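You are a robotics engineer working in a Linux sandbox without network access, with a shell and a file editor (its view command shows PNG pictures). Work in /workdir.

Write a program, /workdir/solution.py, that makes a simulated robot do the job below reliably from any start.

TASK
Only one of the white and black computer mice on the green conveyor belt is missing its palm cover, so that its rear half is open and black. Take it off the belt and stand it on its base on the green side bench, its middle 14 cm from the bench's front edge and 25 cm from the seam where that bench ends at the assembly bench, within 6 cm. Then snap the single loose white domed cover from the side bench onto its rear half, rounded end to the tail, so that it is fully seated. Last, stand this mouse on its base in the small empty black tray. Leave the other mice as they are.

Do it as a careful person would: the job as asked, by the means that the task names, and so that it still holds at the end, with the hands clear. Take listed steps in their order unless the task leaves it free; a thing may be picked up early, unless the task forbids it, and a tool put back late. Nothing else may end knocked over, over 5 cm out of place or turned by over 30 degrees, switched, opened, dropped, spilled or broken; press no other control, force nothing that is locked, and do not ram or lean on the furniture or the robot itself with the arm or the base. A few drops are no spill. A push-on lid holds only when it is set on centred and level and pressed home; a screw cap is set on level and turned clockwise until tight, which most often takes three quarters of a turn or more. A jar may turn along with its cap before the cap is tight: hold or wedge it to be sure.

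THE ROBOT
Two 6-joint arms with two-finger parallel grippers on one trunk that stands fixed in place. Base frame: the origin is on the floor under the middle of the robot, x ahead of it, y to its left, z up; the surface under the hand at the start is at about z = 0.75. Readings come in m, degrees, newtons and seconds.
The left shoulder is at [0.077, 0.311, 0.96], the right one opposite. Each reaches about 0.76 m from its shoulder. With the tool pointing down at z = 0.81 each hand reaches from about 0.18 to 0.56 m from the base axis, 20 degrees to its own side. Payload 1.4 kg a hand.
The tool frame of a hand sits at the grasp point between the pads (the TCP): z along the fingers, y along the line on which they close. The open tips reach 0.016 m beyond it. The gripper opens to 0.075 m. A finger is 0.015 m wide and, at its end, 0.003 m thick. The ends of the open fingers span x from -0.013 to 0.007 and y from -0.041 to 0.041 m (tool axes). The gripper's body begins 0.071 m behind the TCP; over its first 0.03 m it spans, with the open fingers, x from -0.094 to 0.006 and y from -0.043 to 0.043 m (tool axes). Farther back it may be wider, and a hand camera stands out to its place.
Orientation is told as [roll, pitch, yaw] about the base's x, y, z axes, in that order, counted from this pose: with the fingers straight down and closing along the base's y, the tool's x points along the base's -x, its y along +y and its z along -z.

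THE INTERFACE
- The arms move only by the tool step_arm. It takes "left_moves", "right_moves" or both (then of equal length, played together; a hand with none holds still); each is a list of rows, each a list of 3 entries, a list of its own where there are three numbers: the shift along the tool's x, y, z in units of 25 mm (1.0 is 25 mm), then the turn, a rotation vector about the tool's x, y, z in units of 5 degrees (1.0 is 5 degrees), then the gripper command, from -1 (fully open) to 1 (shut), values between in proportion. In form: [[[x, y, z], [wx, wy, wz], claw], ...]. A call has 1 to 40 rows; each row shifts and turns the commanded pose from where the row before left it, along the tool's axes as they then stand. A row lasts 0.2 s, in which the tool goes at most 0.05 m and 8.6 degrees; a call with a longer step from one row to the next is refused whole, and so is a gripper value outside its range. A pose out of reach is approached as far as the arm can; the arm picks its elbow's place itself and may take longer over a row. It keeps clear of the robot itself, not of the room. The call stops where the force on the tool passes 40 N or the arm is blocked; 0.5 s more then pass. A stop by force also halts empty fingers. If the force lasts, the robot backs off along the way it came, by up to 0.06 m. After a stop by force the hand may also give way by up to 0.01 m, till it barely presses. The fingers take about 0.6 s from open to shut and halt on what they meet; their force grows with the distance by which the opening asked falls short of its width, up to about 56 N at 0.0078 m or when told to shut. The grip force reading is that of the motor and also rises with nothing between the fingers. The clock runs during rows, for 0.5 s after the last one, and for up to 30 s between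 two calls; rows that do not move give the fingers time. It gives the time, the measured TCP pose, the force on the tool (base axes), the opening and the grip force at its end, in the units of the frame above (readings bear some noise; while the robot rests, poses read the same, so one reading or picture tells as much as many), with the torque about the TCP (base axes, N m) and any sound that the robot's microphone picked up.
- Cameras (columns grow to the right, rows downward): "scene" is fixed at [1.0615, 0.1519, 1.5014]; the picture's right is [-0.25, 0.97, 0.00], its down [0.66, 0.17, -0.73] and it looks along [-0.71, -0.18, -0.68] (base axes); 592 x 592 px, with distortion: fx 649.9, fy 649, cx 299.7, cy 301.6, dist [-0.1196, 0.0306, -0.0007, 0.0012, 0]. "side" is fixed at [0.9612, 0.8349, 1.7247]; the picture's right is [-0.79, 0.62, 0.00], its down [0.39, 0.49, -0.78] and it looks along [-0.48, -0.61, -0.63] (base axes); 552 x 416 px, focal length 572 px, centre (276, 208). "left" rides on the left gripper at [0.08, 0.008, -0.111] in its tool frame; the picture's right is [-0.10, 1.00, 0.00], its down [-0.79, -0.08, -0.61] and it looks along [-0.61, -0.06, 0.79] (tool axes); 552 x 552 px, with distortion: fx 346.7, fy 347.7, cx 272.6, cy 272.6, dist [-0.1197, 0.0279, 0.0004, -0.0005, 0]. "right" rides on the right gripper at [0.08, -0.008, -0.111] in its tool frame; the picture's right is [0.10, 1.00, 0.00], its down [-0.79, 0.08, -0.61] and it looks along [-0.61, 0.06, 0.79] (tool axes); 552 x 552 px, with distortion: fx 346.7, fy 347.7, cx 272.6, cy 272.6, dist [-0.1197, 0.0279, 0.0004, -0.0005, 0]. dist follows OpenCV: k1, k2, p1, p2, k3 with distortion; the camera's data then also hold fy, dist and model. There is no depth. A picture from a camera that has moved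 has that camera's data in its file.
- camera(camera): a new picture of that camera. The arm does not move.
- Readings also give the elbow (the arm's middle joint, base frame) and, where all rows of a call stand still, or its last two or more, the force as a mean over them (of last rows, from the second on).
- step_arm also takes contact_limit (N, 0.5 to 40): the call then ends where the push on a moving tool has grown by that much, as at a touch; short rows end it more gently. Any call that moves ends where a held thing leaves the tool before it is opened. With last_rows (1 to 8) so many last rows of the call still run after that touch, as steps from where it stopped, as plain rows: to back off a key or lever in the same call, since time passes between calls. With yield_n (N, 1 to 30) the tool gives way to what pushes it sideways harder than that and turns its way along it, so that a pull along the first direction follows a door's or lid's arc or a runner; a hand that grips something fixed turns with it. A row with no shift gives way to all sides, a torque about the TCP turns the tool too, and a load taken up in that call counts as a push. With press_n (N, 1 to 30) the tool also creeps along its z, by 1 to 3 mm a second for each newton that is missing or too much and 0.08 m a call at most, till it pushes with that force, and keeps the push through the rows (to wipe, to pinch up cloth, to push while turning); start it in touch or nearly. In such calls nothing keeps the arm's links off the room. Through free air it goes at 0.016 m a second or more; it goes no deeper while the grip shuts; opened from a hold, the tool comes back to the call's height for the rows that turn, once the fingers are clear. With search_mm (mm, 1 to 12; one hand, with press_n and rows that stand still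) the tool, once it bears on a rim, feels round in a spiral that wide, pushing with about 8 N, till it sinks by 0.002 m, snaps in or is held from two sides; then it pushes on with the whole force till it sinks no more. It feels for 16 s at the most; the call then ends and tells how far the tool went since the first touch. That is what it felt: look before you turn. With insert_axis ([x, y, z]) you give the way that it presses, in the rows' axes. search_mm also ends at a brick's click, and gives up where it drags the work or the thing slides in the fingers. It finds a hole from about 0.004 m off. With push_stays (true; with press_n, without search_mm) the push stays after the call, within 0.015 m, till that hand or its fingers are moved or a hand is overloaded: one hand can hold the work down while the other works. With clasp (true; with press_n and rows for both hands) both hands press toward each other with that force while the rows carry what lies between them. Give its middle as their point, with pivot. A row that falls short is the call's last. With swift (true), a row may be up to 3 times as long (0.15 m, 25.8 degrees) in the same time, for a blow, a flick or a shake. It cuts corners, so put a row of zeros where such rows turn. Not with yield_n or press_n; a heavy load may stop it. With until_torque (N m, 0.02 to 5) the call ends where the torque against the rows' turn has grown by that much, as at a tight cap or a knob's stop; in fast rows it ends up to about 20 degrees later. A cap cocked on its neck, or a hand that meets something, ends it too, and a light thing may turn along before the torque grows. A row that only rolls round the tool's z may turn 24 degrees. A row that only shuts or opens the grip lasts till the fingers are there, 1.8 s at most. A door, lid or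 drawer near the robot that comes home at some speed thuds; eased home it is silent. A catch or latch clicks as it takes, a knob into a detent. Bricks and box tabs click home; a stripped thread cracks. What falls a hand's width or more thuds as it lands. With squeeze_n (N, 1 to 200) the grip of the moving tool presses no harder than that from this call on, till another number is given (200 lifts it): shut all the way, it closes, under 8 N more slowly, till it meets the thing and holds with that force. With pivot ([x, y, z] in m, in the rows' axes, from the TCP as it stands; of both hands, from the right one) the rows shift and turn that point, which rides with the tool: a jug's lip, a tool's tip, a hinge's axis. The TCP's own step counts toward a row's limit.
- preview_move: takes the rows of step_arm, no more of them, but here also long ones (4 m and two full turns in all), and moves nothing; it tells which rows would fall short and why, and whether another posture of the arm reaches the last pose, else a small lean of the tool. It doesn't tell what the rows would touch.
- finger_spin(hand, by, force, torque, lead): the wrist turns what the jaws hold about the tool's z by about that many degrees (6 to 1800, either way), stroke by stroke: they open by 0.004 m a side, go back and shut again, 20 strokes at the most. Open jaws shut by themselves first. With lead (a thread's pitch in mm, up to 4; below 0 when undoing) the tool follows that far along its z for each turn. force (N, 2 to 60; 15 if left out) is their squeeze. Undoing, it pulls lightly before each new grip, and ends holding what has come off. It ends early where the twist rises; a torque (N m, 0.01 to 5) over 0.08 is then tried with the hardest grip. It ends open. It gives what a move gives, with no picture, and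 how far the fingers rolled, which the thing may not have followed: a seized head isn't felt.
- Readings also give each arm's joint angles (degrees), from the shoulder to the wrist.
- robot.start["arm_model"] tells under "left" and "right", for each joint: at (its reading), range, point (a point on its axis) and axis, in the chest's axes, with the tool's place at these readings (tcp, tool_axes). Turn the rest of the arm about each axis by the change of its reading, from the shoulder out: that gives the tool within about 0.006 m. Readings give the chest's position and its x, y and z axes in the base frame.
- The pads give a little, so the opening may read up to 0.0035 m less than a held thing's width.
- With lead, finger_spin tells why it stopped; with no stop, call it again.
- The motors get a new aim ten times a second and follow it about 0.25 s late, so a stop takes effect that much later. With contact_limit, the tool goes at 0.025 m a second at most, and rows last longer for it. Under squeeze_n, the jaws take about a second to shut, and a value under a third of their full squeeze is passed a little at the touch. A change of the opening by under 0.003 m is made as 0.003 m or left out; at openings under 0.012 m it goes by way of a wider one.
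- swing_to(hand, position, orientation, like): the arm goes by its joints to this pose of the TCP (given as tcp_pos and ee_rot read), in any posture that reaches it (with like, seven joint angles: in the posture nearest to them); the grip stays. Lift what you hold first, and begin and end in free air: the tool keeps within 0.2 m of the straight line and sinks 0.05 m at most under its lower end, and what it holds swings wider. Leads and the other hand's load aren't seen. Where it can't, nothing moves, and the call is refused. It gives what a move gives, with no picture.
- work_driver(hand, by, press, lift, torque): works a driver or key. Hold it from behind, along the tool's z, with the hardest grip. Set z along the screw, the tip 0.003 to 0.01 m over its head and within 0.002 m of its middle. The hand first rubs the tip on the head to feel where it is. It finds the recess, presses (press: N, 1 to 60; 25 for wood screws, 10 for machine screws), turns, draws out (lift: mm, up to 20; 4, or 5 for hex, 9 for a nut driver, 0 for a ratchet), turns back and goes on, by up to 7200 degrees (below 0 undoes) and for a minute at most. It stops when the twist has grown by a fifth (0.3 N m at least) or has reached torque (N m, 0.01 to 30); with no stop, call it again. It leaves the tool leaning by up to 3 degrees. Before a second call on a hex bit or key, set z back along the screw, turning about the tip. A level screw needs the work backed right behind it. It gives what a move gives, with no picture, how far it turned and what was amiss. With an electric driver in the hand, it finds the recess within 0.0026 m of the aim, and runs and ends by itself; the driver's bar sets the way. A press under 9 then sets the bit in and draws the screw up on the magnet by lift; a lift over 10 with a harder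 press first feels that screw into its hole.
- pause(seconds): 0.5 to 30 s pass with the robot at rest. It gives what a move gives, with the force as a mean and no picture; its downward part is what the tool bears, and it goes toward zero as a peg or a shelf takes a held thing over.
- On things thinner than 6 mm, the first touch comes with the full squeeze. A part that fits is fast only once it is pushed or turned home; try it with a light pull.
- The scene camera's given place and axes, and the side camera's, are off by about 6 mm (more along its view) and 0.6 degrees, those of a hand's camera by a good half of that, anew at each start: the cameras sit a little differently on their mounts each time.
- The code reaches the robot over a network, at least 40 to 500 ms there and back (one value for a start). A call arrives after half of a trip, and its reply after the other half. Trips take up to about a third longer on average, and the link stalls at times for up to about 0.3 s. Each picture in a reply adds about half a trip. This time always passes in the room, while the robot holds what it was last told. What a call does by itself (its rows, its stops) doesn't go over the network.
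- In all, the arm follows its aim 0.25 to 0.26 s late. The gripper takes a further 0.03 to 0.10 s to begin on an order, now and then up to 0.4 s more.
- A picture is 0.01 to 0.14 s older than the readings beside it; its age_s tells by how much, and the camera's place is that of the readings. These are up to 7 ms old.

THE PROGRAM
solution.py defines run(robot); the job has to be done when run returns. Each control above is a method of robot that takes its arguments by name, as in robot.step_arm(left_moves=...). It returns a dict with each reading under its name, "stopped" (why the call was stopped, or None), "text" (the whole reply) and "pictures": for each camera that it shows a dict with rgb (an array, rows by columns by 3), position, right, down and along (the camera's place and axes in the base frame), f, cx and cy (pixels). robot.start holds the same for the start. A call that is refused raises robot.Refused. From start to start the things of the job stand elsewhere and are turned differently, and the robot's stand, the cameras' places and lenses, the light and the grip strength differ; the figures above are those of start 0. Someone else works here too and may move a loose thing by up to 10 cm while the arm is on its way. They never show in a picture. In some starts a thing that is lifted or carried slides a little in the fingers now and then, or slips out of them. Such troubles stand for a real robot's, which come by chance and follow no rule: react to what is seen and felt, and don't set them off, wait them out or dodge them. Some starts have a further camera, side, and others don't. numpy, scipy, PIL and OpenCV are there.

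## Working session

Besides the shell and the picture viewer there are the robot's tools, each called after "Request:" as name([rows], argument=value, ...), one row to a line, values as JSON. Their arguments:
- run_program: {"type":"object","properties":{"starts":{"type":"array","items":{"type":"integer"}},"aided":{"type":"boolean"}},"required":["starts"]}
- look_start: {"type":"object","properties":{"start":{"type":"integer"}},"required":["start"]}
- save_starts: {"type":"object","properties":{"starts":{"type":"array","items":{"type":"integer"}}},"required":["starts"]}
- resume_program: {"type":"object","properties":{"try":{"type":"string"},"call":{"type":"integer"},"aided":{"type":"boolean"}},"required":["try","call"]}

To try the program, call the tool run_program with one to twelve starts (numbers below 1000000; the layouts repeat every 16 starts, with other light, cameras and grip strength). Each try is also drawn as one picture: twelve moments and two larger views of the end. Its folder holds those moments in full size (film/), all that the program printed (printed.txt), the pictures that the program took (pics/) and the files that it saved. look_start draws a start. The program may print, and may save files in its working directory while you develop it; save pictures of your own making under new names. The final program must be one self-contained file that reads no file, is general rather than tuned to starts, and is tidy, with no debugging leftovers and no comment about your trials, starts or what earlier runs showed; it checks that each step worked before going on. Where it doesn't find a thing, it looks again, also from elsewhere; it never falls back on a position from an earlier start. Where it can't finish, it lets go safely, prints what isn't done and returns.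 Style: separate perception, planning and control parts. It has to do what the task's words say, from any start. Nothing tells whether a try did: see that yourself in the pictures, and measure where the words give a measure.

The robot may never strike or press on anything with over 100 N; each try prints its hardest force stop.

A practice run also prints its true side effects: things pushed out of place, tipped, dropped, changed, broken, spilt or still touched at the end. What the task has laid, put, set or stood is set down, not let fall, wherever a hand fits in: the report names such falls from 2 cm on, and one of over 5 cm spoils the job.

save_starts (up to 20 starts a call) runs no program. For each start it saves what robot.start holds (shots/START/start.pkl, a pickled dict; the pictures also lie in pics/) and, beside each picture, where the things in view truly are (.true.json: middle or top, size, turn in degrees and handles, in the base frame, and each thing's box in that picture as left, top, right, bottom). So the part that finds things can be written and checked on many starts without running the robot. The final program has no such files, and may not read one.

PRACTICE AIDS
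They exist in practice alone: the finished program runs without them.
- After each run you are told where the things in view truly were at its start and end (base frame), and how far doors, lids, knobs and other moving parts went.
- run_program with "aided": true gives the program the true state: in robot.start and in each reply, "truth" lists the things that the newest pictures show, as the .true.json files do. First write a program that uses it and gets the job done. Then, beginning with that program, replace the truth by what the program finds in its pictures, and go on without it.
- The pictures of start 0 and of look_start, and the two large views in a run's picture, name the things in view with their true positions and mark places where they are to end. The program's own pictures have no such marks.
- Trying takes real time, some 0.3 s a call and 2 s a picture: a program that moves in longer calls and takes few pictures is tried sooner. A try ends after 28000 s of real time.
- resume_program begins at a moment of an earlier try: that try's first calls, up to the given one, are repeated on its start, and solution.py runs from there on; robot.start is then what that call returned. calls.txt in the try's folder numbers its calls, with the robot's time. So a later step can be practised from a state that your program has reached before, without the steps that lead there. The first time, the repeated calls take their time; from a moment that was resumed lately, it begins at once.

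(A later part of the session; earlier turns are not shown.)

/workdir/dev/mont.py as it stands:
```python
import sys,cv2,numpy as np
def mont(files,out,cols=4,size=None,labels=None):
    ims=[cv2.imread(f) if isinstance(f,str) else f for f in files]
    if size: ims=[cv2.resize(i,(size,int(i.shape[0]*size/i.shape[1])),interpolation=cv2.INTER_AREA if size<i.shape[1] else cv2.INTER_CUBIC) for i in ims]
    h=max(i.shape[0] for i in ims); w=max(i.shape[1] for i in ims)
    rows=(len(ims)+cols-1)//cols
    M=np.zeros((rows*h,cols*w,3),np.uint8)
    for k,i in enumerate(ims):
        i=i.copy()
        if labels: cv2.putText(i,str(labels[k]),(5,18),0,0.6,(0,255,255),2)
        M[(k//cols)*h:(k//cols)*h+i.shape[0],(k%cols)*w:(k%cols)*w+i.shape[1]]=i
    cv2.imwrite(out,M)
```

```bash
cd /workdir/dev && cat src/33_bench* src/40_kin* src/41_plan*
```

```text
# ======================================================================================
# Perception: the side bench's front edge and its seam
# ======================================================================================

def plan_view(view, frame, xs, ys):
    """Brightness and greenness of the table on a grid in a frame that lies on it, and where that is in sight."""
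    Q = apply(inv(view.T) @ frame, np.stack(np.broadcast_arrays(xs[:, None], ys[None, :], 0.0), -1))
    uv = view.pixels(Q)
    r, g, b = cv2.split(sample(view.rgb, uv))
    return g, greenness(r, g), view.shows(uv) & (Q[..., 2] > 0.05)


def find_front_edge(view):
    """A frame on the edge where the green top begins, x pointing across the bench; None if it is not in sight."""
    xs, ys = np.arange(0.05, 0.45, 2 * MM), np.arange(-0.35, 0.35, 5 * MM)
    best = (0.2 / (5 * MM), None)
    for yaw in np.arange(-15, 15.1, 0.5):
        frame = flat_pose(0, 0, TABLE_HEIGHT, yaw)
        _, green, seen = plan_view(view, frame, xs, ys)
        rise = ((green[6:] - green[:-6]) * (seen[6:] & seen[:-6])).sum(1)
        rise = np.convolve(rise, [0.2] * 5, "same")
        if rise.max() > best[0]:
            best = (rise.max(), frame @ pose((xs[3 + rise.argmax()], 0, 0)))
    return best[1]


def find_seam(view, edge):
    """A point of the thin dark line that crosses the green top from its front edge, or None."""
    xs, ys = np.arange(-0.11, 0.11, 2 * MM), np.arange(-0.4, 0.2, 0.5 * MM)
    lines = []
    for yaw in np.arange(-7, 7.1, 0.35):
        frame = edge @ flat_pose(0.14, 0, 0, yaw)
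        bright, green, seen = plan_view(view, frame, xs, ys)
        bright = np.log(cv2.blur(bright, (3, 5)) + 5)
        plain = cv2.erode((seen & (cv2.blur(green, (11, 3)) > 0.6)).astype(np.uint8), np.ones((1, 25)))[:, 8:-8]
        dip = np.minimum(bright[:, :-16], bright[:, 16:]) - bright[:, 8:-8]
        depth = (np.clip(dip, -0.1, 0.1) * plain).sum(0) / np.maximum(plain.sum(0), 0.6 * len(xs))
        lines += [(depth[k], apply(frame, (0, ys[8 + k], 0))) for k in np.argsort(depth)[-30:]]
    depth, point = max(lines, key=lambda line: line[0])
    rival = max([d for d, p in lines if np.linalg.norm(p - point) > 0.02], default=0.0)
    return point if depth > max(0.03, 3 * rival) else None


def find_bench(views):
    """The side bench's frame: at the corner of its front edge and its seam, x across it and y along it; or None."""
    edges = [edge for edge in map(find_front_edge, views) if edge is not None]
    if not edges:
        return None
    edge = flat_pose(*np.median([e[:3, 3] for e in edges], 0), np.median([yaw_of(e) for e in edges]))
    seams = [apply(inv(edge), point)[1] for point in (find_seam(view, edge) for view in views) if point is not None]
    return edge @ pose((0, np.median(seams), 0)) if seams else None


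# ======================================================================================
# Planning: the arms' kinematics. Joints: swing, shoulder, elbow, wrist pitch, roll, spin
# ======================================================================================

SIDES = ("left", "right")
ARM_FOOT = {"left": np.array([0.06, 0.3]), "right": np.array([0.06, -0.3])}
SHOULDER_OUT, SHOULDER_HEIGHT = 0.02, 0.96
UPPER_ARM, FOREARM, WRIST_LINK = 0.264, 0.2522, 0.074
ELBOW_STRAIGHT, LONGEST_STRETCH = 13.76, 0.5149
WRIST_TO_TCP = np.array([0.044, 0.0, 0.1663])
DOWN = np.diag([-1.0, 1.0, -1.0])
JOINT_LOW = np.array([-140, -88, 22, -88, -88, -118])
JOINT_HIGH = np.array([140, 118, 160, 88, 88, 118])
STAND_FRONT, STAND_TOP = 0.155, 0.824       # the robot keeps its hands out of this block
HAND_CORNERS = np.array([[0, 45, 12, 15], [0, -45, 12, 15], [0, 58, -40, 17], [0, -58, -40, 17],
                         [-75, 50, -68, 19], [-75, -50, -68, 19], [80, 0, -111, 34]]) * MM     # centre and radius


def joints_for(side, T):
    """The joint angles for a tool pose or a stack of them; out of reach, those of the stretched arm."""
    wrist = T[..., :3, 3] - T[..., :3, :3] @ WRIST_TO_TCP
    dx, dy = wrist[..., 0] - ARM_FOOT[side][0], wrist[..., 1] - ARM_FOOT[side][1]
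    swing = np.arctan2(dy, dx)
    c, s, R = np.cos(swing)[..., None], np.sin(swing)[..., None], T[..., :3, :3] @ DOWN
    ahead, across = c * R[..., 0, :] + s * R[..., 1, :], c * R[..., 1, :] - s * R[..., 0, :]
    pitch = np.arctan2(ahead[..., 2], R[..., 2, 2])
    roll, spin = -np.arcsin(np.clip(across[..., 2], -1, 1)), np.arctan2(across[..., 0], across[..., 1])
    out = np.hypot(dx, dy) + WRIST_LINK * np.sin(pitch) - SHOULDER_OUT
    up = wrist[..., 2] + WRIST_LINK * np.cos(pitch) - SHOULDER_HEIGHT
    bend = np.arccos(np.clip((out ** 2 + up ** 2 - UPPER_ARM ** 2 - FOREARM ** 2) / (2 * UPPER_ARM * FOREARM), -1, 1))
    upper = np.arctan2(out, up) - np.arctan2(FOREARM * np.sin(bend), UPPER_ARM + FOREARM * np.cos(bend))
    elbow = bend + np.radians(ELBOW_STRAIGHT)
    return np.degrees(np.stack([swing, upper, elbow, pitch + np.pi - upper - elbow, roll, spin], -1))


def tool_at(side, q):
    swing, upper, elbow, flex, roll, spin = q
    pitch = upper + elbow + flex - 180
    angles = np.radians([upper, upper + elbow - ELBOW_STRAIGHT, pitch])
    links = np.array([UPPER_ARM, FOREARM, -WRIST_LINK])
    wrist = turn("z", swing) @ [SHOULDER_OUT + links @ np.sin(angles), 0, SHOULDER_HEIGHT + links @ np.cos(angles)]
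    R = turn("z", swing) @ turn("YXZ", [pitch, roll, spin]) @ DOWN
    return pose(wrist + [*ARM_FOOT[side], 0] + R @ WRIST_TO_TCP, R)


def joint_room(side, T):
    """What is left at a pose to the nearest limit, below 0 beyond it: degrees of a joint, or millimetres
    of the arm's stretch or of the hand's way to the robot's stand."""
    q = joints_for(side, T)
    stretch = (UPPER_ARM + FOREARM) * np.cos(np.radians(q[..., 2] - ELBOW_STRAIGHT) / 2)
    corners = placed(T, HAND_CORNERS[:, :3])
    off_stand = np.maximum(corners[..., 0] - STAND_FRONT, corners[..., 2] - STAND_TOP) - HAND_CORNERS[:, 3]
    return np.min([np.minimum(q - JOINT_LOW, JOINT_HIGH - q).min(-1),
                   (LONGEST_STRETCH - stretch) / MM, off_stand.min(-1) / MM], 0)


def straight_path(side, A, B, shares):
    """Poses from A to B on a straight line, turning about the vertical the way that the wrist allows."""
    x, y, z, w = Rotation.from_matrix(B[:3, :3] @ A[:3, :3].T).as_quat()
    change = joints_for(side, B) - joints_for(side, A)
    by_joints = change[0] + change[5]
    twist = by_joints + wrap(2 * np.degrees(np.arctan2(z, w)) - by_joints)
    rest = rotvec(A[:3, :3].T @ turn("z", -twist) @ B[:3, :3])
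    return [pose(A[:3, 3] + s * (B[:3, 3] - A[:3, 3]), turn("z", s * twist) @ A[:3, :3] @ from_rotvec(s * rest))
            for s in shares]


# ======================================================================================
# Planning: where to look from, how to hold a thing, and which way to carry it
# ======================================================================================

HOVER = 50 * MM                                 # from this height the hand goes straight down to a thing
CARRY_HEIGHTS = np.array([22, 36, 44, 50]) * MM
RELAY_COST = 30.0                               # of setting a thing down on the way, to take it anew
THUMB_BUTTONS = [(y, z) for y in range(-26, 5, 3) for z in (19, 23, 27)]


def tool_rotation(heading, tilt):
    """Fingers down, leaning towards the heading; the camera is on the side away from it."""
    return turn("z", heading) @ turn("y", -tilt) @ DOWN


def heading_of(tool):
    return np.degrees(np.arctan2(-tool[0, 1], tool[1, 1]))


def viewpoint(side, mount, place, heading, distance):
    """A tool pose from which the hand's camera sees a place beside the fingers, looking roughly along the heading."""
    options = []
    for by in range(-180, 180, 15):
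        for tilt in (0, 10, 20, 30):
            R = tool_rotation(heading + by, tilt)
            ray = R @ mount[:3, :3] @ unit([0, -0.2, 1])
            T = pose(place - distance * ray - R @ mount[:3, 3], R)
            T[2, 3] = max(T[2, 3], TABLE_HEIGHT + 0.12)
            options.append((abs(by) + 1.5 * tilt + 50 * max(8 - joint_room(side, T), 0), T))
    return min(options, key=lambda option: option[0])[1]


def tips_at(y, z, heading, tilt=0):
    """The tool's pose in the mouse's frame with the fingertips at y and z (mm); heading 90 is towards the tail."""
    return pose((0, y * MM, z * MM), tool_rotation(heading, tilt)) @ pose((0, 0, -16 * MM))


def mouse_grasps(tilts):
    """(cost, tool pose) of the ways to pinch the mouse's flanks without touching its thumb buttons."""
    grasps = []
    for heading in (90, -90):
        for tilt in tilts:
            for places, cost in ((range(20, 37), 0.0), (range(-34, -47, -1), 14.0)):
                for y in places:
                    tool = tips_at(y, 4 + 6 * np.sin(np.radians(tilt)), heading, tilt)
                    finger = apply(tool, np.r_[np.reshape(FINGER_TIP, (-1, 3)), FINGER_ROOT] * MM)[:, 1:] / MM
                    rim = cv2.convexHull(finger.astype(np.float32))
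                    if max(cv2.pointPolygonTest(rim, point, True) for point in THUMB_BUTTONS) < -4:
                        grasps.append((cost + 0.006 * tilt ** 2 + (heading < 0), tool))
                        break
    return grasps


def cover_grasps():
    return [(0.4 * abs(tilt) + 20 * (heading < 0), inv(SEAT) @ tips_at(24, 18, heading, tilt))
            for heading in (90, -90) for tilt in (0, -8, 10, 20, 30)]


def hand_balls():
    """Centres (tool frame) and radii of balls that fill the lower part of the open hand and its camera."""
    edge = [[4, 2, 13, 4], [-3, 2, 13, 4], [3, 3, 0, 4], [-14, 2, 0, 4], [3, 4, -12, 5], [-25, 2, -12, 5],
            [0, 8, -30, 8], [-40, 4, -30, 8], [0, 18, -60, 12], [-75, 12, -68, 14], [-88, -37, -76, 12]]
    one = np.array(edge, float) + [0, 37.5, 0, 0]
    balls = np.r_[one, one * [1, -1, 1, 1], [[80, 0, -111, 26]]] * MM
    return balls[:, :3], balls[:, 3]


GRASPS = {"open mouse": mouse_grasps((0, 8, 16, 24, 28, 32, 36, 40, 44, 47)),
          "mouse": mouse_grasps((0, 8, 16, 24, 30)),
          "cover": cover_grasps()}
HAND_POINTS, HAND_RADII = hand_balls()


def clearance(points, radii, obstacles):
    """The least distance between each set of balls and the obstacles."""
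    least = np.ones(points.shape[:-2])
    for thing in obstacles:
        half_x, half_y, corner, wall, ridge = (np.array(entry) * MM for entry in BLOCKS[thing.kind])
        local = apply(inv(level(thing.T)), points)
        d = abs(local[..., :2]) - [half_x - corner, half_y - corner]
        beside = np.linalg.norm(np.maximum(d, 0), axis=-1) + np.minimum(d.max(-1), 0) - corner
        beside, above = np.maximum(beside, -beside - wall), local[..., 2] - np.interp(local[..., 1], *ridge)
        distance = np.where((beside > 0) & (above > 0), np.hypot(beside, above), np.maximum(beside, above))
        least = np.minimum(least, (distance - radii).min(-1))
    return least


def footprint(kind):
    half_x, half_y, corner = BLOCKS[kind][:3]
    flanks = [[x, y, 0] for x in (-half_x, half_x) for y in np.linspace(corner - half_y, half_y - corner, 5)]
    return np.r_[rounded_rectangle(half_x, half_y, corner, 0), flanks] * MM


def hold_costs(side, kind, frame, poses, obstacles):
    """For each pose of a thing in a frame and each grasp, what it costs to take it or set it down there.

    The frame is one that the arm has seen, with the arm's own errors in it. That decides what is in reach,
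    while the room around the hand is that of the level table. What can't be done costs infinitely much.
    """
    costs, grasps = map(np.array, zip(*GRASPS[kind]))
    tools = np.asarray(poses)[:, None] @ grasps
    room = np.minimum(joint_room(side, frame @ tools), joint_room(side, pose(HOVER * UP) @ frame @ tools) + 5)
    free = clearance(placed(level(frame) @ tools, HAND_POINTS), HAND_RADII, obstacles) / MM
    total = costs / 2 + 0.03 * np.maximum(25 - room, 0) ** 2 + 0.4 * np.maximum(15 - free, 0)
    return np.where((room > 3) & (free > 0), total, np.inf)


def link_costs(kind, starts, ends, obstacles):
    """The least cost of taking a thing from each start to each end, with either arm; both are (frame, poses)."""
    return np.min([(hold_costs(side, kind, *starts, obstacles)[:, None] + hold_costs(side, kind, *ends, obstacles)).min(2)
                   for side in SIDES], 0)


def free_spots(kind, bench, obstacles):
    """Poses, in the side bench's frame, at which a thing can be set down on it."""
    spots = np.array([flat_pose(x, y, 0, yaw) for x in (0.10, 0.14, 0.18) for y in np.arange(0.06, 0.31, 0.04)
                      for yaw in range(0, 360, 15)])
    return spots[clearance(placed(bench @ spots, footprint(kind)), 0, obstacles) > 0.03]


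def carried_over(start, end, height):
    """The pose of a thing that rested at the start, turned like the end and held over it at a height (z)."""
    return pose((*end[:2, 3], height), turn("z", yaw_of(end) - yaw_of(start)) @ start[:3, :3])


def carry_height(side, thing, end, grasp, obstacles):
    """The lowest height over the table at which the straight way to the end is free and within reach, or None."""
    points = np.r_[HAND_POINTS, apply(inv(grasp), footprint(thing.kind))]
    radii = np.r_[HAND_RADII, np.zeros(len(points) - len(HAND_RADII))]

    def way(start, height):
        A, B = (carried_over(start, place, TABLE_HEIGHT + height) @ grasp for place in (start, end))
        return np.array(straight_path(side, A, B, np.linspace(0, 1, 30)))

    for height in CARRY_HEIGHTS:
        if joint_room(side, way(thing.T, height)).min() < 0:
            return None
        free = clearance(placed(way(level(thing.T), height), points), radii, obstacles)
        if free.min() > min(13 * MM, free[0] - MM) or (height == CARRY_HEIGHTS[-1] and free.min() > 0):
            return height
    return None


class Carry:
    """One way of moving a thing: arm, tool pose on the thing, where to, how high, and whether that is a relay."""

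    def __init__(self, side, grasp, end, height, relay):
        self.side, self.grasp, self.end, self.height, self.relay = side, grasp, end, height, relay


def plan_carry(thing, base, ends, end_costs, bench, obstacles, sides=SIDES):
    """The best next carry that takes a thing to one of the ends, which are given in the frame of the base,
    or to a spot from which it can get there; None if there is none."""
    spots = free_spots(thing.kind, bench, obstacles)
    onward = (link_costs(thing.kind, (bench, spots), (base, ends), obstacles) + end_costs).min(1)
    targets, costs = np.r_[base @ ends, bench @ spots], np.r_[end_costs, RELAY_COST + onward]
    costs += 0.02 * abs(wrap(np.array([yaw_of(T) for T in targets]) - yaw_of(thing.T)))
    options = []
    for side in sides:
        setting = np.concatenate([hold_costs(side, thing.kind, *where, obstacles) for where in ((base, ends), (bench, spots))])
        total = hold_costs(side, thing.kind, thing.T, [np.eye(4)], obstacles) + setting + costs[:, None]
        options += [(total[i, k], side, i, k) for i, k in np.argwhere(np.isfinite(total))]
    best_cost, best = np.inf, None
    for cost, side, i, k in sorted(options)[:300]:
        if cost >= best_cost:
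            break
        grasp = GRASPS[thing.kind][k][1]
        height = carry_height(side, thing, targets[i], grasp, obstacles)
        if height is not None and cost + 0.15 * (height - CARRY_HEIGHTS[0]) / MM < best_cost:
            best_cost = cost + 0.15 * (height - CARRY_HEIGHTS[0]) / MM
            best = Carry(side, grasp, targets[i], height, i >= len(ends))
    return best


def best_end(side, tool, held, ends, costs):
    """Of the ends for a thing that the tool holds at the pose `held`, the index of the best in reach, or None."""
    tools = ends @ inv(held)
    room = np.minimum(joint_room(side, tools), joint_room(side, pose(CARRY_HEIGHTS[1] * UP) @ tools))
    turns = abs(joints_for(side, tools) - joints_for(side, tool))[:, [0, 5]].sum(1)
    total = np.where(room > 1, costs + 0.03 * np.maximum(20 - room, 0) ** 2 + 0.1 * turns, np.inf)
    return int(total.argmin()) if np.isfinite(total.min()) else None


def hand_for_seat(mouse, preferred):
    """The arm and the grasp with which to reach a cover that lies on the mouse, or None."""
    costs = {side: hold_costs(side, "cover", mouse, [SEAT], [])[0] + 10 * (side != preferred) for side in SIDES}
    side = min(SIDES, key=lambda side: costs[side].min())
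    return (side, GRASPS["cover"][costs[side].argmin()][1]) if np.isfinite(costs[side].min()) else None


def tray_ends():
    """The mouse's possible poses in the tray's frame, and their costs."""
    turns = np.arange(-45, 46, 7.5)
    ends = [flat_pose(0, 0, TRAY_FLOOR, yaw + half) for half in (0, 180) for yaw in turns]
    return np.array(ends), np.tile(0.002 * turns ** 2, 2)


def bench_ends(goal, cover, tray):
    """The mouse's possible poses in the goal's frame; their costs tell how hard the later steps are from there."""
    ends = np.array([flat_pose(0, 0, 0, yaw) for yaw in np.arange(0, 360, 7.5)])
    seating = np.min([hold_costs(side, "cover", goal, ends @ SEAT, []).min(1) for side in SIDES], 0)
    covering = np.minimum(link_costs("cover", (cover, [np.eye(4)]), (goal, ends @ SEAT), [])[0], RELAY_COST + seating)
    in_tray, tray_costs = tray_ends()
    traying = np.minimum((link_costs("mouse", (goal, ends), (tray, in_tray), []) + tray_costs).min(1), RELAY_COST)
    return ends, 2 * covering + 0.5 * traying
```

```bash
cd /workdir/dev && cat src/60_arm* tail.py fault.py faults.py sm.sh ed.py t28.py; cat exp5.py
```

```text
# ======================================================================================
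# Control: one arm with its gripper and camera
# ======================================================================================

JOINT_FRICTION = np.array([0.16, 0.68, 0.3, 0.17, 0.3, 0.24])    # how far each joint trails its aim, in degrees
JOINT_STIFFNESS = np.array([1.4, 1.4, 1.4, 0.7, 0.17, 0.17])     # N m for each degree
FULL_GAP = 0.075
FREE_HEIGHT = TABLE_HEIGHT + 0.085                               # an empty hand passes over the loose things here
PARKED = {"left": pose((0.28, 0.48, 0.95), tool_rotation(20, 0)),
          "right": pose((0.28, -0.46, 0.95), tool_rotation(-20, 0))}


class Trouble(Exception):
    """A step did not work."""


class Arm:
    """Poses are in the base frame as this arm reports it; its camera measures things in that same frame."""

    def __init__(self, robot, side):
        self.robot, self.side = robot, side
        self.claw, self.heard_snap = -1.0, False
        self.sag = self.empty_sag = np.zeros(6)     # what the joints' aims need on top of the angles wanted
        self.load = self.held = None                # the thing in the fingers, and its pose in the tool frame
        self.way_back = None                        # the tool's pose after it had lifted the load, and by how much
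        self.read(robot.start)
        self.aim = self.T
        self.given_mount = inv(self.T) @ View(robot.start["pictures"][side]).T
        self.mount, self.mount_fits = self.given_mount, []

    def read(self, reply):
        self.T = pose(reply[self.side + "_tcp_pos"], turn("xyz", reply[self.side + "_ee_rot"]) @ DOWN)
        self.gap = reply[self.side + "_finger_gap"]
        self.upward_force = reply[self.side + "_wrist_force"][2]
        self.heard_snap |= "snap" in reply["text"]

    def send(self, aims, **options):
        """Plays a list of commanded poses; tells whether it got to their end or near it."""
        for first in range(0, len(aims), 40):
            rows, last = [], self.aim
            for aim in aims[first:first + 40]:
                step, last = inv(last) @ aim, aim
                rows.append([(step[:3, 3] / 0.025).tolist(), (rotvec(step) / 5).tolist(), self.claw])
            try:
                reply = self.robot.step_arm(**{self.side + "_moves": rows}, **options)
            except self.robot.Refused as refusal:
                raise Trouble("a move was refused (%s)" % refusal)
            self.read(reply)
            if reply["stopped"] or "out of reach" in reply["text"]:
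                self.aim = self.T
                return not reply["stopped"] and gap_between(self.T, aims[-1])[0] < 0.015
            self.aim = last
        return True

    def aims_for(self, target, speed):
        """Commanded poses that take the tool straight to the target, each joint led by its friction."""
        distance, angle = gap_between(self.T, target)
        sweep = abs(joints_for(self.side, target) - joints_for(self.side, self.T))
        count = int(np.ceil(max(distance / (0.2 * speed), max(angle, sweep[0] + sweep[5]) / 5.0))) + 1
        steps = np.minimum(1.0, np.minimum(np.arange(count) + 1, np.arange(count, 0, -1)) / 2)
        q, lead, aims = joints_for(self.side, self.T), np.zeros(6), []
        for T in straight_path(self.side, self.T, target, np.cumsum(steps) / steps.sum()):
            before, q = q, np.clip(joints_for(self.side, T), JOINT_LOW, JOINT_HIGH)
            lead = np.clip(lead + (q - before) / 0.08, -1, 1)
            aims.append(tool_at(self.side, q + self.sag + lead * JOINT_FRICTION))
        return aims + aims[-1:], lead

    def move(self, target, speed=0.12, within=4 * MM):
        """Goes to a pose through free air, or as near as the joints allow, and corrects until it is there."""
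        q = np.clip(joints_for(self.side, target), JOINT_LOW, JOINT_HIGH)
        target = tool_at(self.side, q)
        for _ in range(5):
            aims, lead = self.aims_for(target, speed)
            if not self.send(aims):
                raise Trouble("the %s arm was stopped" % self.side)
            self.sag = self.sag + 0.3 * np.clip((q - joints_for(self.side, self.T)) * abs(lead), -0.8, 0.8)
            if close(self.T, target, within, 0.4 + 300 * within):
                return

    def rise(self, height):
        if self.T[2, 3] < height - 0.01:
            self.move(shifted(self.T, (height - self.T[2, 3]) * UP), 0.08, 0.01)

    def travel(self, target):
        """Takes the empty hand to a pose, over the things on the table."""
        if np.linalg.norm(target[:2, 3] - self.T[:2, 3]) > 0.02 or gap_between(self.T, target)[1] > 12:
            self.rise(FREE_HEIGHT)
            self.move(shifted(target, max(FREE_HEIGHT - target[2, 3], 0) * UP), 0.18, 0.012)
        self.move(target, 0.1, 0.006)

    def park(self):
        if gap_between(self.T, PARKED[self.side])[0] > 0.03:
            self.rise(FREE_HEIGHT + 0.05)
            self.move(PARKED[self.side], 0.2, 0.02)

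    def lower(self, expected):
        """Goes down in small steps until the tool no longer follows, which it should do after the expected way."""
        start, lags, forces, depth = self.T, [], [], 0.0
        while depth < expected + 0.035:
            near = depth > expected - 0.016
            depth += (2 if near else 4) * MM
            aims, _ = self.aims_for(shifted(start, -depth * UP), 0.02)
            if not self.send(aims[-2:]):
                raise Trouble("the %s arm was stopped" % self.side)
            lags.append(depth - (start[2, 3] - self.T[2, 3]))
            forces.append(self.upward_force)
            held_back = lags[-1] - min(lags[-6:])
            pushed_back = len(forces) > 2 and forces[-1] > np.median(forces[:-1]) + 3 and held_back > 1.2 * MM
            if held_back > 7 * MM or (near and (held_back > 4 * MM or pushed_back)):
                return
        raise Trouble("the %s hand found nothing to set its load on" % self.side)

    def push(self, tool, point, force):
        """Lets a point (tool frame) bear with a force vector on what it meets when the tool is at this pose."""
        q = joints_for(self.side, tool)
        lever = [(apply(tool_at(self.side, q + 0.01 * e), point) - apply(tool, point)) / np.radians(0.01) for e in np.eye(6)]
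        aim = tool_at(self.side, q + self.sag + np.array(lever) @ force / JOINT_STIFFNESS)
        self.send(straight_path(self.side, self.aim, aim, [*np.arange(1, 9) / 8, 1, 1]))

    def ease_off(self, by):
        """Takes a push back, and lifts the tool a little."""
        self.send(straight_path(self.side, self.aim, shifted(self.T, by * UP), np.arange(1, 9) / 8))

    def holds(self):
        return self.gap > 0.045

    def shut(self, squeeze):
        self.claw, self.empty_sag = 1.0, self.sag
        self.send([self.aim] * 6, squeeze_n=squeeze)

    def open(self):
        self.send([self.T])
        self.claw, self.sag, self.load = -1.0, self.empty_sag, None
        self.send([self.aim] * 6)

    def look(self):
        """A picture of the hand's camera, with the hand itself masked."""
        view = View(self.robot.camera(camera=self.side)["pictures"][self.side])
        tool = view.T @ inv(self.given_mount)
        if self.claw < 0 and len(self.mount_fits) < 5:
            self.calibrate(view)
        view.T = tool @ self.mount
        tips, roots = fingers(np.reshape(FINGER_TIP, (-1, 3)), self.gap), fingers(FINGER_ROOT, self.gap)
        for body in [np.r_[tip, root[:3]] for tip, root in zip(tips, roots)] + list(roots) + [np.array(PALM)]:
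            view.silhouette(apply(inv(self.mount), body * MM), 3, view.hidden)
        return view

    def look_at(self, place, heading, distance=0.27):
        """A picture of the table around a pose, from a distance."""
        self.travel(viewpoint(self.side, self.mount, level(place)[:3, 3], heading, distance))
        return self.look()

    def calibrate(self, view):
        """Finds how the camera really sits from the open fingertips in its picture."""
        shape = {str(k): Part(tip, "dark", open_end=-1) for k, tip in enumerate(fingers(FINGER_TIP, self.gap))}
        guess = inv(self.given_mount)
        fit = fit_shape(view, shape, guess, (0.3, 0.3, 0.3, 4, 4, 4), (16, 12, 9, 6, 4, 3, 2, 2), 2.0)
        if fit.good(0.75):
            self.mount_fits.append(np.r_[rotvec(inv(guess) @ fit.T), (inv(guess) @ fit.T)[:3, 3] / MM])
            self.mount = inv(guess @ nudge(np.median(self.mount_fits, 0)))


# ---------------- development only ----------------
import pickle, os, time, traceback
np.set_printoptions(precision=1, suppress=True, linewidth=200)
LOG = []
SPY = None
class Spy:
    def __init__(self, robot):
        self._r = robot; self.start = robot.start; self.Refused = robot.Refused; self.n = 0; self.truth = {}; self.t = 0
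    def __getattr__(self, name):
        f = getattr(self._r, name)
        def g(**kw):
            r = f(**kw); self.n += 1; self.t = r.get('t', self.t)
            for t in r.get('truth') or []: self.truth[t['name']] = t
            e = {k: v for k, v in r.items() if k not in ('pictures', 'truth')}
            extra = [l[:220] for l in r.get('text', '').split('\n') if l and not l.startswith(('left_', 'right_', 'chest', 't:', 'left joints', 'right joints', 'stops so far'))]
            if extra and name != 'camera': print('   !', self.n, name, extra)
            LOG.append(dict(kind='call', n=self.n, name=name, kw=kw, reply=e, truth=r.get('truth')))
            return r
        return g
def _logview(v, side):
    v.n = SPY.n
    LOG.append(dict(kind='view', n=v.n, side=side, rgb=cv2.imencode('.png', v.rgb.astype(np.uint8))[1], T=v.T, focal=v.focal, centre=v.centre, dist=v.dist, hidden=np.packbits(v.hidden)))
_look = Arm.look
def look(self):
    v = _look(self); _logview(v, self.side); LOG[-1].update(gap=self.gap, mount=self.mount, tool=self.T)
    return v
Arm.look = look
_fit = fit_shape
def fit_shape(view, shape, T0, *a, **k):
    f = _fit(view, shape, T0, *a, **k)
    name = [n for n, s in globals().items() if s is shape and n.isupper()]
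    if name:
        if not hasattr(view, 'n'): _logview(view, 'fixed')
        LOG.append(dict(kind='fit', n=view.n, shape=name[0], T0=T0, T=f.T, support=f.support, count=f.count))
    return f
def six(T): return np.r_[T[:3, 3] / MM, rotvec(T)].round(1)
def where(T): return '(%d %d %d h%d l%d)' % (*(T[:3, 3] / MM), wrap(yaw_of(T) + 90), lean_of(T))
_track = track
def track(view, kind, guess, *a, **k):
    i0 = len(LOG); T = _track(view, kind, guess, *a, **k); fs = [e for e in LOG[i0:] if e['kind'] == 'fit']
    LOG.append(dict(kind='track', n=view.n, what=kind, guess=guess, T=T, hidden=np.packbits(view.hidden)))
    print('      .', view.n, kind, ['%.2f/%d' % (e['support'], e['count']) for e in fs], None if T is None else six(inv(guess) @ T))
    return T
_find_all = find_all
def find_all(view, kind, guess, radius, *a, **k):
    t0 = time.process_time(); F = _find_all(view, kind, guess, radius, *a, **k)
    LOG.append(dict(kind='find', n=SPY.n, what=kind, guess=guess, radius=radius, found=F, hidden=np.packbits(view.hidden)))
    print('    ?', SPY.n, kind, radius, [where(T) for T in F], '%.1fs' % (time.process_time() - t0))
    return F
_plan = plan_carry
def plan_carry(thing, *a, **k):
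    p = _plan(thing, *a, **k)
    if p:
        G = SEAT @ p.grasp if thing.kind == 'cover' else p.grasp
        print('  plan', SPY.n, thing.kind, where(thing.T), p.side, 'y%d h%d t%d' % (apply(G, [0, 0, .016])[1] / MM, heading_of(G), np.degrees(np.arccos(min(1, -G[2, 2]))).round()), '->', where(p.end), 'z%d' % (p.height / MM), 'RELAY' * int(p.relay), 'room %d' % joint_room(p.side, thing.T @ p.grasp))
    else: print('  plan', SPY.n, thing.kind, where(thing.T), None)
    return p
def _wrap(name):
    f = getattr(Job, name)
    def g(self, *a, **k):
        print('#', SPY.n, 't=%d' % SPY.t, name)
        try: return f(self, *a, **k)
        except Trouble as e:
            if name != 'recover': print('   TROUBLE', SPY.n, e, [x.name for x in traceback.extract_tb(e.__traceback__)[1:]])
            raise
    setattr(Job, name, g)
for _n in ('rehearse', 'survey', 'stand_on_bench', 'bring_cover', 'lay_cover', 'seat_cover', 'press', 'stand_in_tray', 'recover'): _wrap(_n)
_ce = Job.cover_error
def cover_error(self, view):
    e = _ce(self, view); print('error', SPY.n, six(e), centred(e)); return e
Job.cover_error = cover_error
_si = stands_in
def stands_in(a, b):
    r = _si(a, b); print('in tray', six(inv(a) @ b), r); return r
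_lower = Arm.lower
def lower(self, expected):
    z = self.T[2, 3]; n = SPY.n
    try: _lower(self, expected)
    finally: print('lowered', SPY.n, 'expected %.0f went %.0f' % (expected / MM, (z - self.T[2, 3]) / MM), 'F', [e['reply'][self.side + '_wrist_force'][2] for e in LOG if e['kind'] == 'call' and e['n'] > n][-5:])
Arm.lower = lower
_run = run
def run(robot):
    global SPY
    import contextlib
    SPY = Spy(robot)
    with open('out.txt', 'w', buffering=1) as f, contextlib.redirect_stdout(f):
        try: _run(SPY)
        except Exception: traceback.print_exc(file=f)
        print('end', SPY.n, 't=%d' % SPY.t)
    pickle.dump(LOG, open('log.pkl', 'wb'))
    print(''.join(l for l in open('out.txt') if l.startswith(('Looking', 'Done', 'Not done', 'Traceback', 'end')))[:400])

# ---- fault injection (development only)
import re as _re
_m = _re.search(r'start(\d+)', os.getcwd()); START = int(_m[1]) if _m else None
FAULT = None
def _pick_fault(robot):
    return FAULTS.get(START)
_move = Arm.move
def move(self, target, *a, **k):
    global FAULT
    if FAULT and FAULT[0] == 'lay' and any(x.name == 'lay_cover' for x in traceback.extract_stack()):
        _move(self, target, *a, **k)
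        if (self.T @ self.held)[2, 3] - JOB.mouse.T[2, 3] - SEAT[2, 3] > (FAULT[1] + 4) * MM: return
        FAULT = None; print('FAULT dropped in lay', six(inv(JOB.mouse.T @ SEAT) @ self.T @ self.held))
        self.claw = -1.0; self.send([self.aim] * 3); self.claw = 1.0; self.gap = 0.0; raise Trouble('injected drop')
    if FAULT and FAULT[0] == 'drop' and self.load is not None and self.load.kind == FAULT[1] and gap_between(self.T, target)[0] > (0.06 if FAULT[2] > 0 else 0.015):
        f = FAULT[2] or 1; FAULT = None
        aims, _ = self.aims_for(target, a[0] if a else .1); k = max(1, min(int(f * len(aims)), len(aims) - 1))
        rows, last = [], self.aim
        for i, aim in enumerate(aims[:k + 2][:40]):
            step, last = inv(last) @ aim, aim
            rows.append([(step[:3, 3] / 0.025).tolist(), (rotvec(step) / 5).tolist(), 1.0 if i < k else -1.0])
        self.read(self.robot.step_arm(**{self.side + '_moves': rows})); self.aim = self.T
        print('FAULT dropped', self.load.kind, where(self.T @ self.held))
        self.claw = -1.0; self.send([self.aim] * 2); self.claw = 1.0; self.gap = 0.0; raise Trouble('injected drop')
    return _move(self, target, *a, **k)
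Arm.move = move
_holds = Arm.holds
def _shift(T, d): return pose(T[:3, 3] + [d[0] * MM, d[1] * MM, 0], turn('z', d[2]) @ T[:3, :3])
def _after(name):
    f = getattr(Job, name)
    def g(self, *a, **k):
        global FAULT
        r = f(self, *a, **k)
        if FAULT and FAULT[0] == 'move' and FAULT[1] == name:
            t = getattr(self, FAULT[2])
            if name == 'survey' or t in a:
                if FAULT[4]: FAULT = (*FAULT[:4], FAULT[4] - 1)
                else: t.T = _shift(t.T, FAULT[3]); print('FAULT moved', t.kind, where(t.T)); FAULT = None
        return r
    setattr(Job, name, g)
for _n in ('survey', 'inspect', 'rehearse'): _after(_n)
_init = Job.__init__
def __init__(self, robot):
    global JOB; JOB = self; _init(self, robot)
Job.__init__ = __init__
_run0 = _run
def _run(robot):
    global FAULT
    FAULT = _pick_fault(robot); print('FAULT', os.getcwd(), FAULT)
    _run0(robot)
FAULTS = {2: ('drop', 'cover', .7), 3: ('drop', 'cover', .8), 4: ('drop', 'cover', .9), 5: ('drop', 'cover', .65), 6: ('drop', 'cover', .75), 7: ('drop', 'cover', .85),
          8: ('drop', 'cover', .6), 9: ('lay', 38), 10: ('lay', 24), 11: ('lay', 12), 12: ('lay', 38), 13: ('drop', 'cover', 1.0)}
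#!/bin/bash
# summary of the runs with this prefix
for d in /workdir/runs/$1*; do echo "== $(basename $d)"; grep -E "${2:-TROUBLE|Traceback|Error|^error|^lowered|^in tray|   !|Done|Not done|^end|plan .*(RELAY|None)}" $d/out.txt | cut -c1-${3:-170}; done
def sub(p, *pairs):
    p='/workdir/dev/'+(p if p.startswith('tail') else 'src/'+p); s=open(p).read()
    for a,b in pairs:
        assert s.count(a)>=1,(p,a); s=s.replace(a,b)
    open(p,'w').write(s)
from lib import *
def find_cover_at(view, mouse, log=None):
    to_camera = inv(view.T)
    view.silhouette(apply(to_camera @ mouse, MOUSE_BODY["shell"].points), 3, view.hidden)
    hits = search(view, COVER, mouse @ pose((0, 0.04, 0.006)), 0.09, np.arange(-180, 180, 20))[:3]
    starts = [mouse @ SEAT] + [T @ pose((0, 0, 0), turn("xyz", (p, r, y))) for T in hits for p, r, y in TILTS]
    found = []
    for T in starts:
        fit = fit_shape(view, COVER, to_camera @ T, (12, 12, 15, 10, 10, 8))
        if fit.good(0.6):
            found.append((fit.support + resemblance(view, COVER, fit.T), fit.support, view.T @ fit.T))
    found.sort(key=lambda f: -f[0])
    return found
TILTS=[(p,r,0) for p in (0,-18) for r in (-14,0,14)]+[(-8,0,20),(-8,0,-20)]
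if __name__=='__main__':
  ims=[];lab=[]
  for run in sys.argv[1:]:
    L,V=load(run); m=[e for e in L if e['kind']=='mouse'][0]
    tr=[e['truth'] for e in L if e['kind']=='call' and e['truth']][-1]
    M=[t for t in tr if t['name']=='loose-covered mouse'][0]; C=min([t for t in tr if t['name']=='white palm cover'],key=lambda t:np.linalg.norm(np.subtract(t['centre'],M['centre'])))
    print(run,'truth',(apply(inv(flat_pose(*M['centre'][:2],.75,M['yaw'])),C['centre'])/MM).round(),'yaw',wrap(C['yaw']-M['yaw']))
    for e in [e for e in L if e['kind']=='view' and e['n']>m['n']]:
        v=toview(e); t0=time.time()
        if e['side'] in ('scene','side'):
            print('   ',e['side'],{k:len([T for T in find_all(v,k,level(m['T']),.06) if np.linalg.norm(T[:2,3]-m['T'][:2,3])<.04]) for k in ('open mouse','mouse','mouse front')}); continue
        F=find_all(v,'mouse front',level(m['T']),.045,15)
        if not F: print('   ',e['n'],'no front'); continue
        f=find_cover_at(v,F[0])
        print('   ',e['n'],'front own %.2f'%resemblance(toview(e),MOUSE_FRONT,inv(v.T)@F[0]),*['%.2f %.2f %s %s|'%(s,u,(apply(inv(F[0])@T,[0,0,.012])/MM).round(),Rotation.from_matrix((inv(F[0])@T)[:3,:3]).as_euler('xyz',degrees=True).round()) for s,u,T in f[:2]],'%.1fs'%(time.time()-t0))

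def _run0(robot):
    job = Job(robot); job.survey()
    while not job.on_bench: job.stand_on_bench()
    try:
        while not job.covered: job.bring_cover()
    except Trouble: pass
    job.recover(); side = job.working; job.use(None); print('MOUSE', SPY.n)
    LOG.append(dict(kind='mouse', T=job.mouse.T, bench=job.bench, n=SPY.n, side=side))
    for name in ('scene', 'side'):
        if name in robot.start['pictures']: _logview(View(robot.camera(camera=name)['pictures'][name]), name)
    arm = job.use(side)
    for h in (90, 0, 180, -90):
        arm.look_at(job.mouse.T @ pose((0, .03, 0)), yaw_of(job.mouse.T) + h, 0.24)
    hand = hand_for_seat(job.mouse.T, side)
    arm.travel(pose(0.07 * UP) @ job.mouse.T @ SEAT @ hand[1]); arm.look()
```

```bash
cd /workdir/dev && cp -r src src_v5 && cat lib.py t8.py t22.py | head -120; ls ../runs | sed 's/_start.*//' | uniq -c | tail -8
```

```text
import glob,pickle,json,sys,time
for f in sorted(glob.glob('/workdir/dev/src/[0-8]*.py')): exec(compile(open(f).read(),f,'exec'))
from mont import mont
np.set_printoptions(precision=2,suppress=True,linewidth=200)
def draw(view,shape,T,z=3,crop=110,im=None):
    c=view.pixels(apply(T,np.concatenate([p.points[[0,-1]] for p in shape.values()])).mean(0)*0+apply(T,[0,0,.015]))
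    o=np.clip(c.astype(int)-crop,0,view.size-2*crop)
    if im is None:
        im=(255*(view.rgb[o[1]:o[1]+2*crop,o[0]:o[0]+2*crop,::-1]/255)**.7).astype(np.uint8); im=cv2.resize(im,None,fx=z,fy=z,interpolation=cv2.INTER_CUBIC)
    for r in find_edges(view,shape,T,3):
        for p,s in zip((view.pixels(apply(T,r['points']))-o+.5)*z-.5,r['strength']): cv2.circle(im,(int(round(p[0])),int(round(p[1]))),1,(0,0,255) if s>0 else (255,0,255),-1)
    return im
def truth(s):
    out={}
    for f in glob.glob(f'/workdir/shots/{s}/pics/*.true.json'):
        for t in json.load(open(f))['things']: out.setdefault(t['name'],t)
    return out
def tool(r,h='left'): return pose(r[h+'_tcp_pos'],turn('xyz',r[h+'_ee_rot'])@DOWN)
def six(T): return np.r_[T[:3, 3] / MM, rotvec(T)].round(1)
def jac(side,q):
    T=tool_at(side,q); J=[]
    for e in np.eye(6):
        U=tool_at(side,q+.01*e); J.append(np.r_[(U[:3,3]-T[:3,3]),np.radians(rotvec(U@inv(T)))]/np.radians(.01))
    return np.array(J).T
def toview(e):
    v=View(dict(rgb=cv2.imdecode(e['rgb'],1),right=e['T'][:3,0],down=e['T'][:3,1],along=e['T'][:3,2],position=e['T'][:3,3],f=e['focal'][0],fy=e['focal'][1],cx=e['centre'][0],cy=e['centre'][1],dist=e['dist']))
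    v.hidden=np.unpackbits(e['hidden'])[:v.hidden.size].reshape(v.hidden.shape); v.tool=e.get('tool'); v.n=e['n']; v.gap=e.get('gap'); v.mount=e.get('mount'); return v
def load(run):
    L=pickle.load(open((glob.glob(f'/workdir/runs/{run}/log.pkl') or glob.glob(f'/workdir/runs/{run}*/log.pkl'))[0],'rb')); return L,{e['n']:e for e in L if e['kind']=='view'}
def overlay(L,V,n,crop=None,z=1,marks=True):
    v=toview(V[n]); im=(255*(v.rgb[...,::-1]/255)**.75).astype(np.uint8).copy()
    x0,y0,x1,y1=crop or (0,0,*v.size); im=cv2.resize(im[y0:y1,x0:x1],None,fx=z,fy=z,interpolation=cv2.INTER_CUBIC)
    if marks:
        cs,_=cv2.findContours(cv2.resize(v.hidden[y0:y1,x0:x1],None,fx=z,fy=z),cv2.RETR_LIST,cv2.CHAIN_APPROX_SIMPLE); cv2.drawContours(im,cs,-1,(255,0,0),1)
        F=[e for e in L if e['kind']=='fit' and e['n']==n]; y=36
        for sh in sorted({e['shape'] for e in F}):
            f=max([e for e in F if e['shape']==sh],key=lambda e:e['support']*min(e['count'],60))
            h=[e for e in L if e['kind'] in ('track','find') and e['n']==n and SHAPES[e['what']] is globals()[sh]]
            if h: v.hidden=np.unpackbits(h[0]['hidden'])[:v.hidden.size].reshape(v.hidden.shape)
            for r in find_edges(v,globals()[sh],f['T'],2,4):
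                u=v.pixels(apply(f['T'],r['points'])); ok=(r['strength']>.1)&(abs(((u-r['found'])*r['normal']).sum(1))<1)
                for p,k in zip((u-[x0,y0]+.5)*z-.5,ok): cv2.circle(im,(int(round(p[0])),int(round(p[1]))),1,(0,255,0) if k else (0,0,255),-1)
            cv2.putText(im,'%s %.2f %d'%(sh,f['support'],f['count']),(5,y),0,.5,(0,255,255),1); y+=16
    return im
from lib import *
def world(s):
    T=truth(s); bx,by=T['side bench']['top'][:2]; bench=flat_pose(bx-.14,by-.24,.75,0)
    m=T['loose-covered mouse']; mouse=Thing('open mouse',flat_pose(*m['centre'][:2],.753,m['yaw'])); cover=Thing('cover',flat_pose(bx,by-.15,.75,-90))
    tray=Thing('tray',flat_pose(*T['black tray']['top'][:2],.75,T['black tray']['yaw']))
    others=[Thing('mouse',flat_pose(bx+.26,by+.22,.753,-90)),Thing('mouse',flat_pose(bx+.248,by-.093,.753,-105))]
    return bench,mouse,cover,tray,others
def gd(kind,g):
    tip=apply(g if kind!='cover' else SEAT@g,[0,0,.016])/MM; G=g if kind!='cover' else SEAT@g
    return 'y%d h%d t%d'%(tip[1],heading_of(G),np.degrees(np.arccos(min(1,-G[2,2]))).round())
def pd(t,p): return 'NONE' if p is None else '%s %s h%d->%d z%d%s'%(p.side[0],gd(t.kind,p.grasp),wrap(yaw_of(t.T)+90),wrap(yaw_of(p.end)+90),p.height/MM,' RELAY' if p.relay else '')
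def whole(bench,mouse,cover,tray,others,rng=None):
    goal=bench@pose((.14,.25,0)); o=[]
    def noisy(T):
        if rng is None: return T
        return pose(T[:3,3]+rng.normal(0,[.004,.004,.004])+[0,0,.003],from_rotvec(rng.normal(0,[2.3,2.3,1.3]))@T[:3,:3])
    def go(t,base,ends,costs,obs):
        for _ in range(3):
            t.T=noisy(level(t.T)); base.T=noisy(level(base.T)); p=plan_carry(t,base.T,ends,costs,bench,obs); o.append(pd(t,p))
            if p is None: return False
            t.T=level(p.end)
            if not p.relay: return True
    if go(mouse,Thing('goal',goal),*bench_ends(goal,cover.T,tray.T),others+[cover,tray]):
        if not go(cover,mouse,np.array([SEAT]),np.zeros(1),others+[mouse,tray]): return o
        mouse.kind='mouse'
        go(mouse,tray,*tray_ends(),others+[tray])
    return o
if __name__=='__main__':
  for s in range(16):
    t0=time.time(); print(s,' | '.join(whole(*world(s))),round(time.time()-t0,1))
from t8 import *
mode=sys.argv[1]; rng=np.random.default_rng(int(sys.argv[3]) if len(sys.argv)>3 else 1); n=bad=rel=0
for rep in range(int(sys.argv[2])):
  for s in range(16):
    W=world(s); bench,mouse,cover,tray,others=W; tag=''
    if mode!='n':
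        t={'m':mouse,'c':cover,'t':tray}[mode[rep%len(mode)]]; T0=t.T
        for _ in range(100):
            a=rng.uniform(0,6.28); t.T=flat_pose(*(T0[:2,3]+rng.uniform(.04,.1)*np.array([np.cos(a),np.sin(a)])),.75,yaw_of(T0)+rng.uniform(-20,20))
            P=apply(t.T,footprint(t.kind)); x=apply(inv(bench),P)
            if clearance(P[None],0,[o for o in [mouse,cover,tray]+others if o is not t])[0]>.015 and x[:,0].min()>0.005 and (t is mouse or x[:,0].max()<.29) and (t is not mouse or x[:,0].min()>.3): break
        tag='%s (%d %d h%d)'%(t.kind,*t.T[:2,3]/MM,wrap(yaw_of(t.T)+90))
    o=whole(*W,rng); n+=1; rel+=any('RELAY' in x for x in o)
    if 'NONE' in o: bad+=1; print(s,tag,'step',len(o))
print(mode,n,'bad',bad,'relay',rel)
      1 019
      6 020
      9 021
     12 022
      2 023
      2 024
      2 025
     12 026
```

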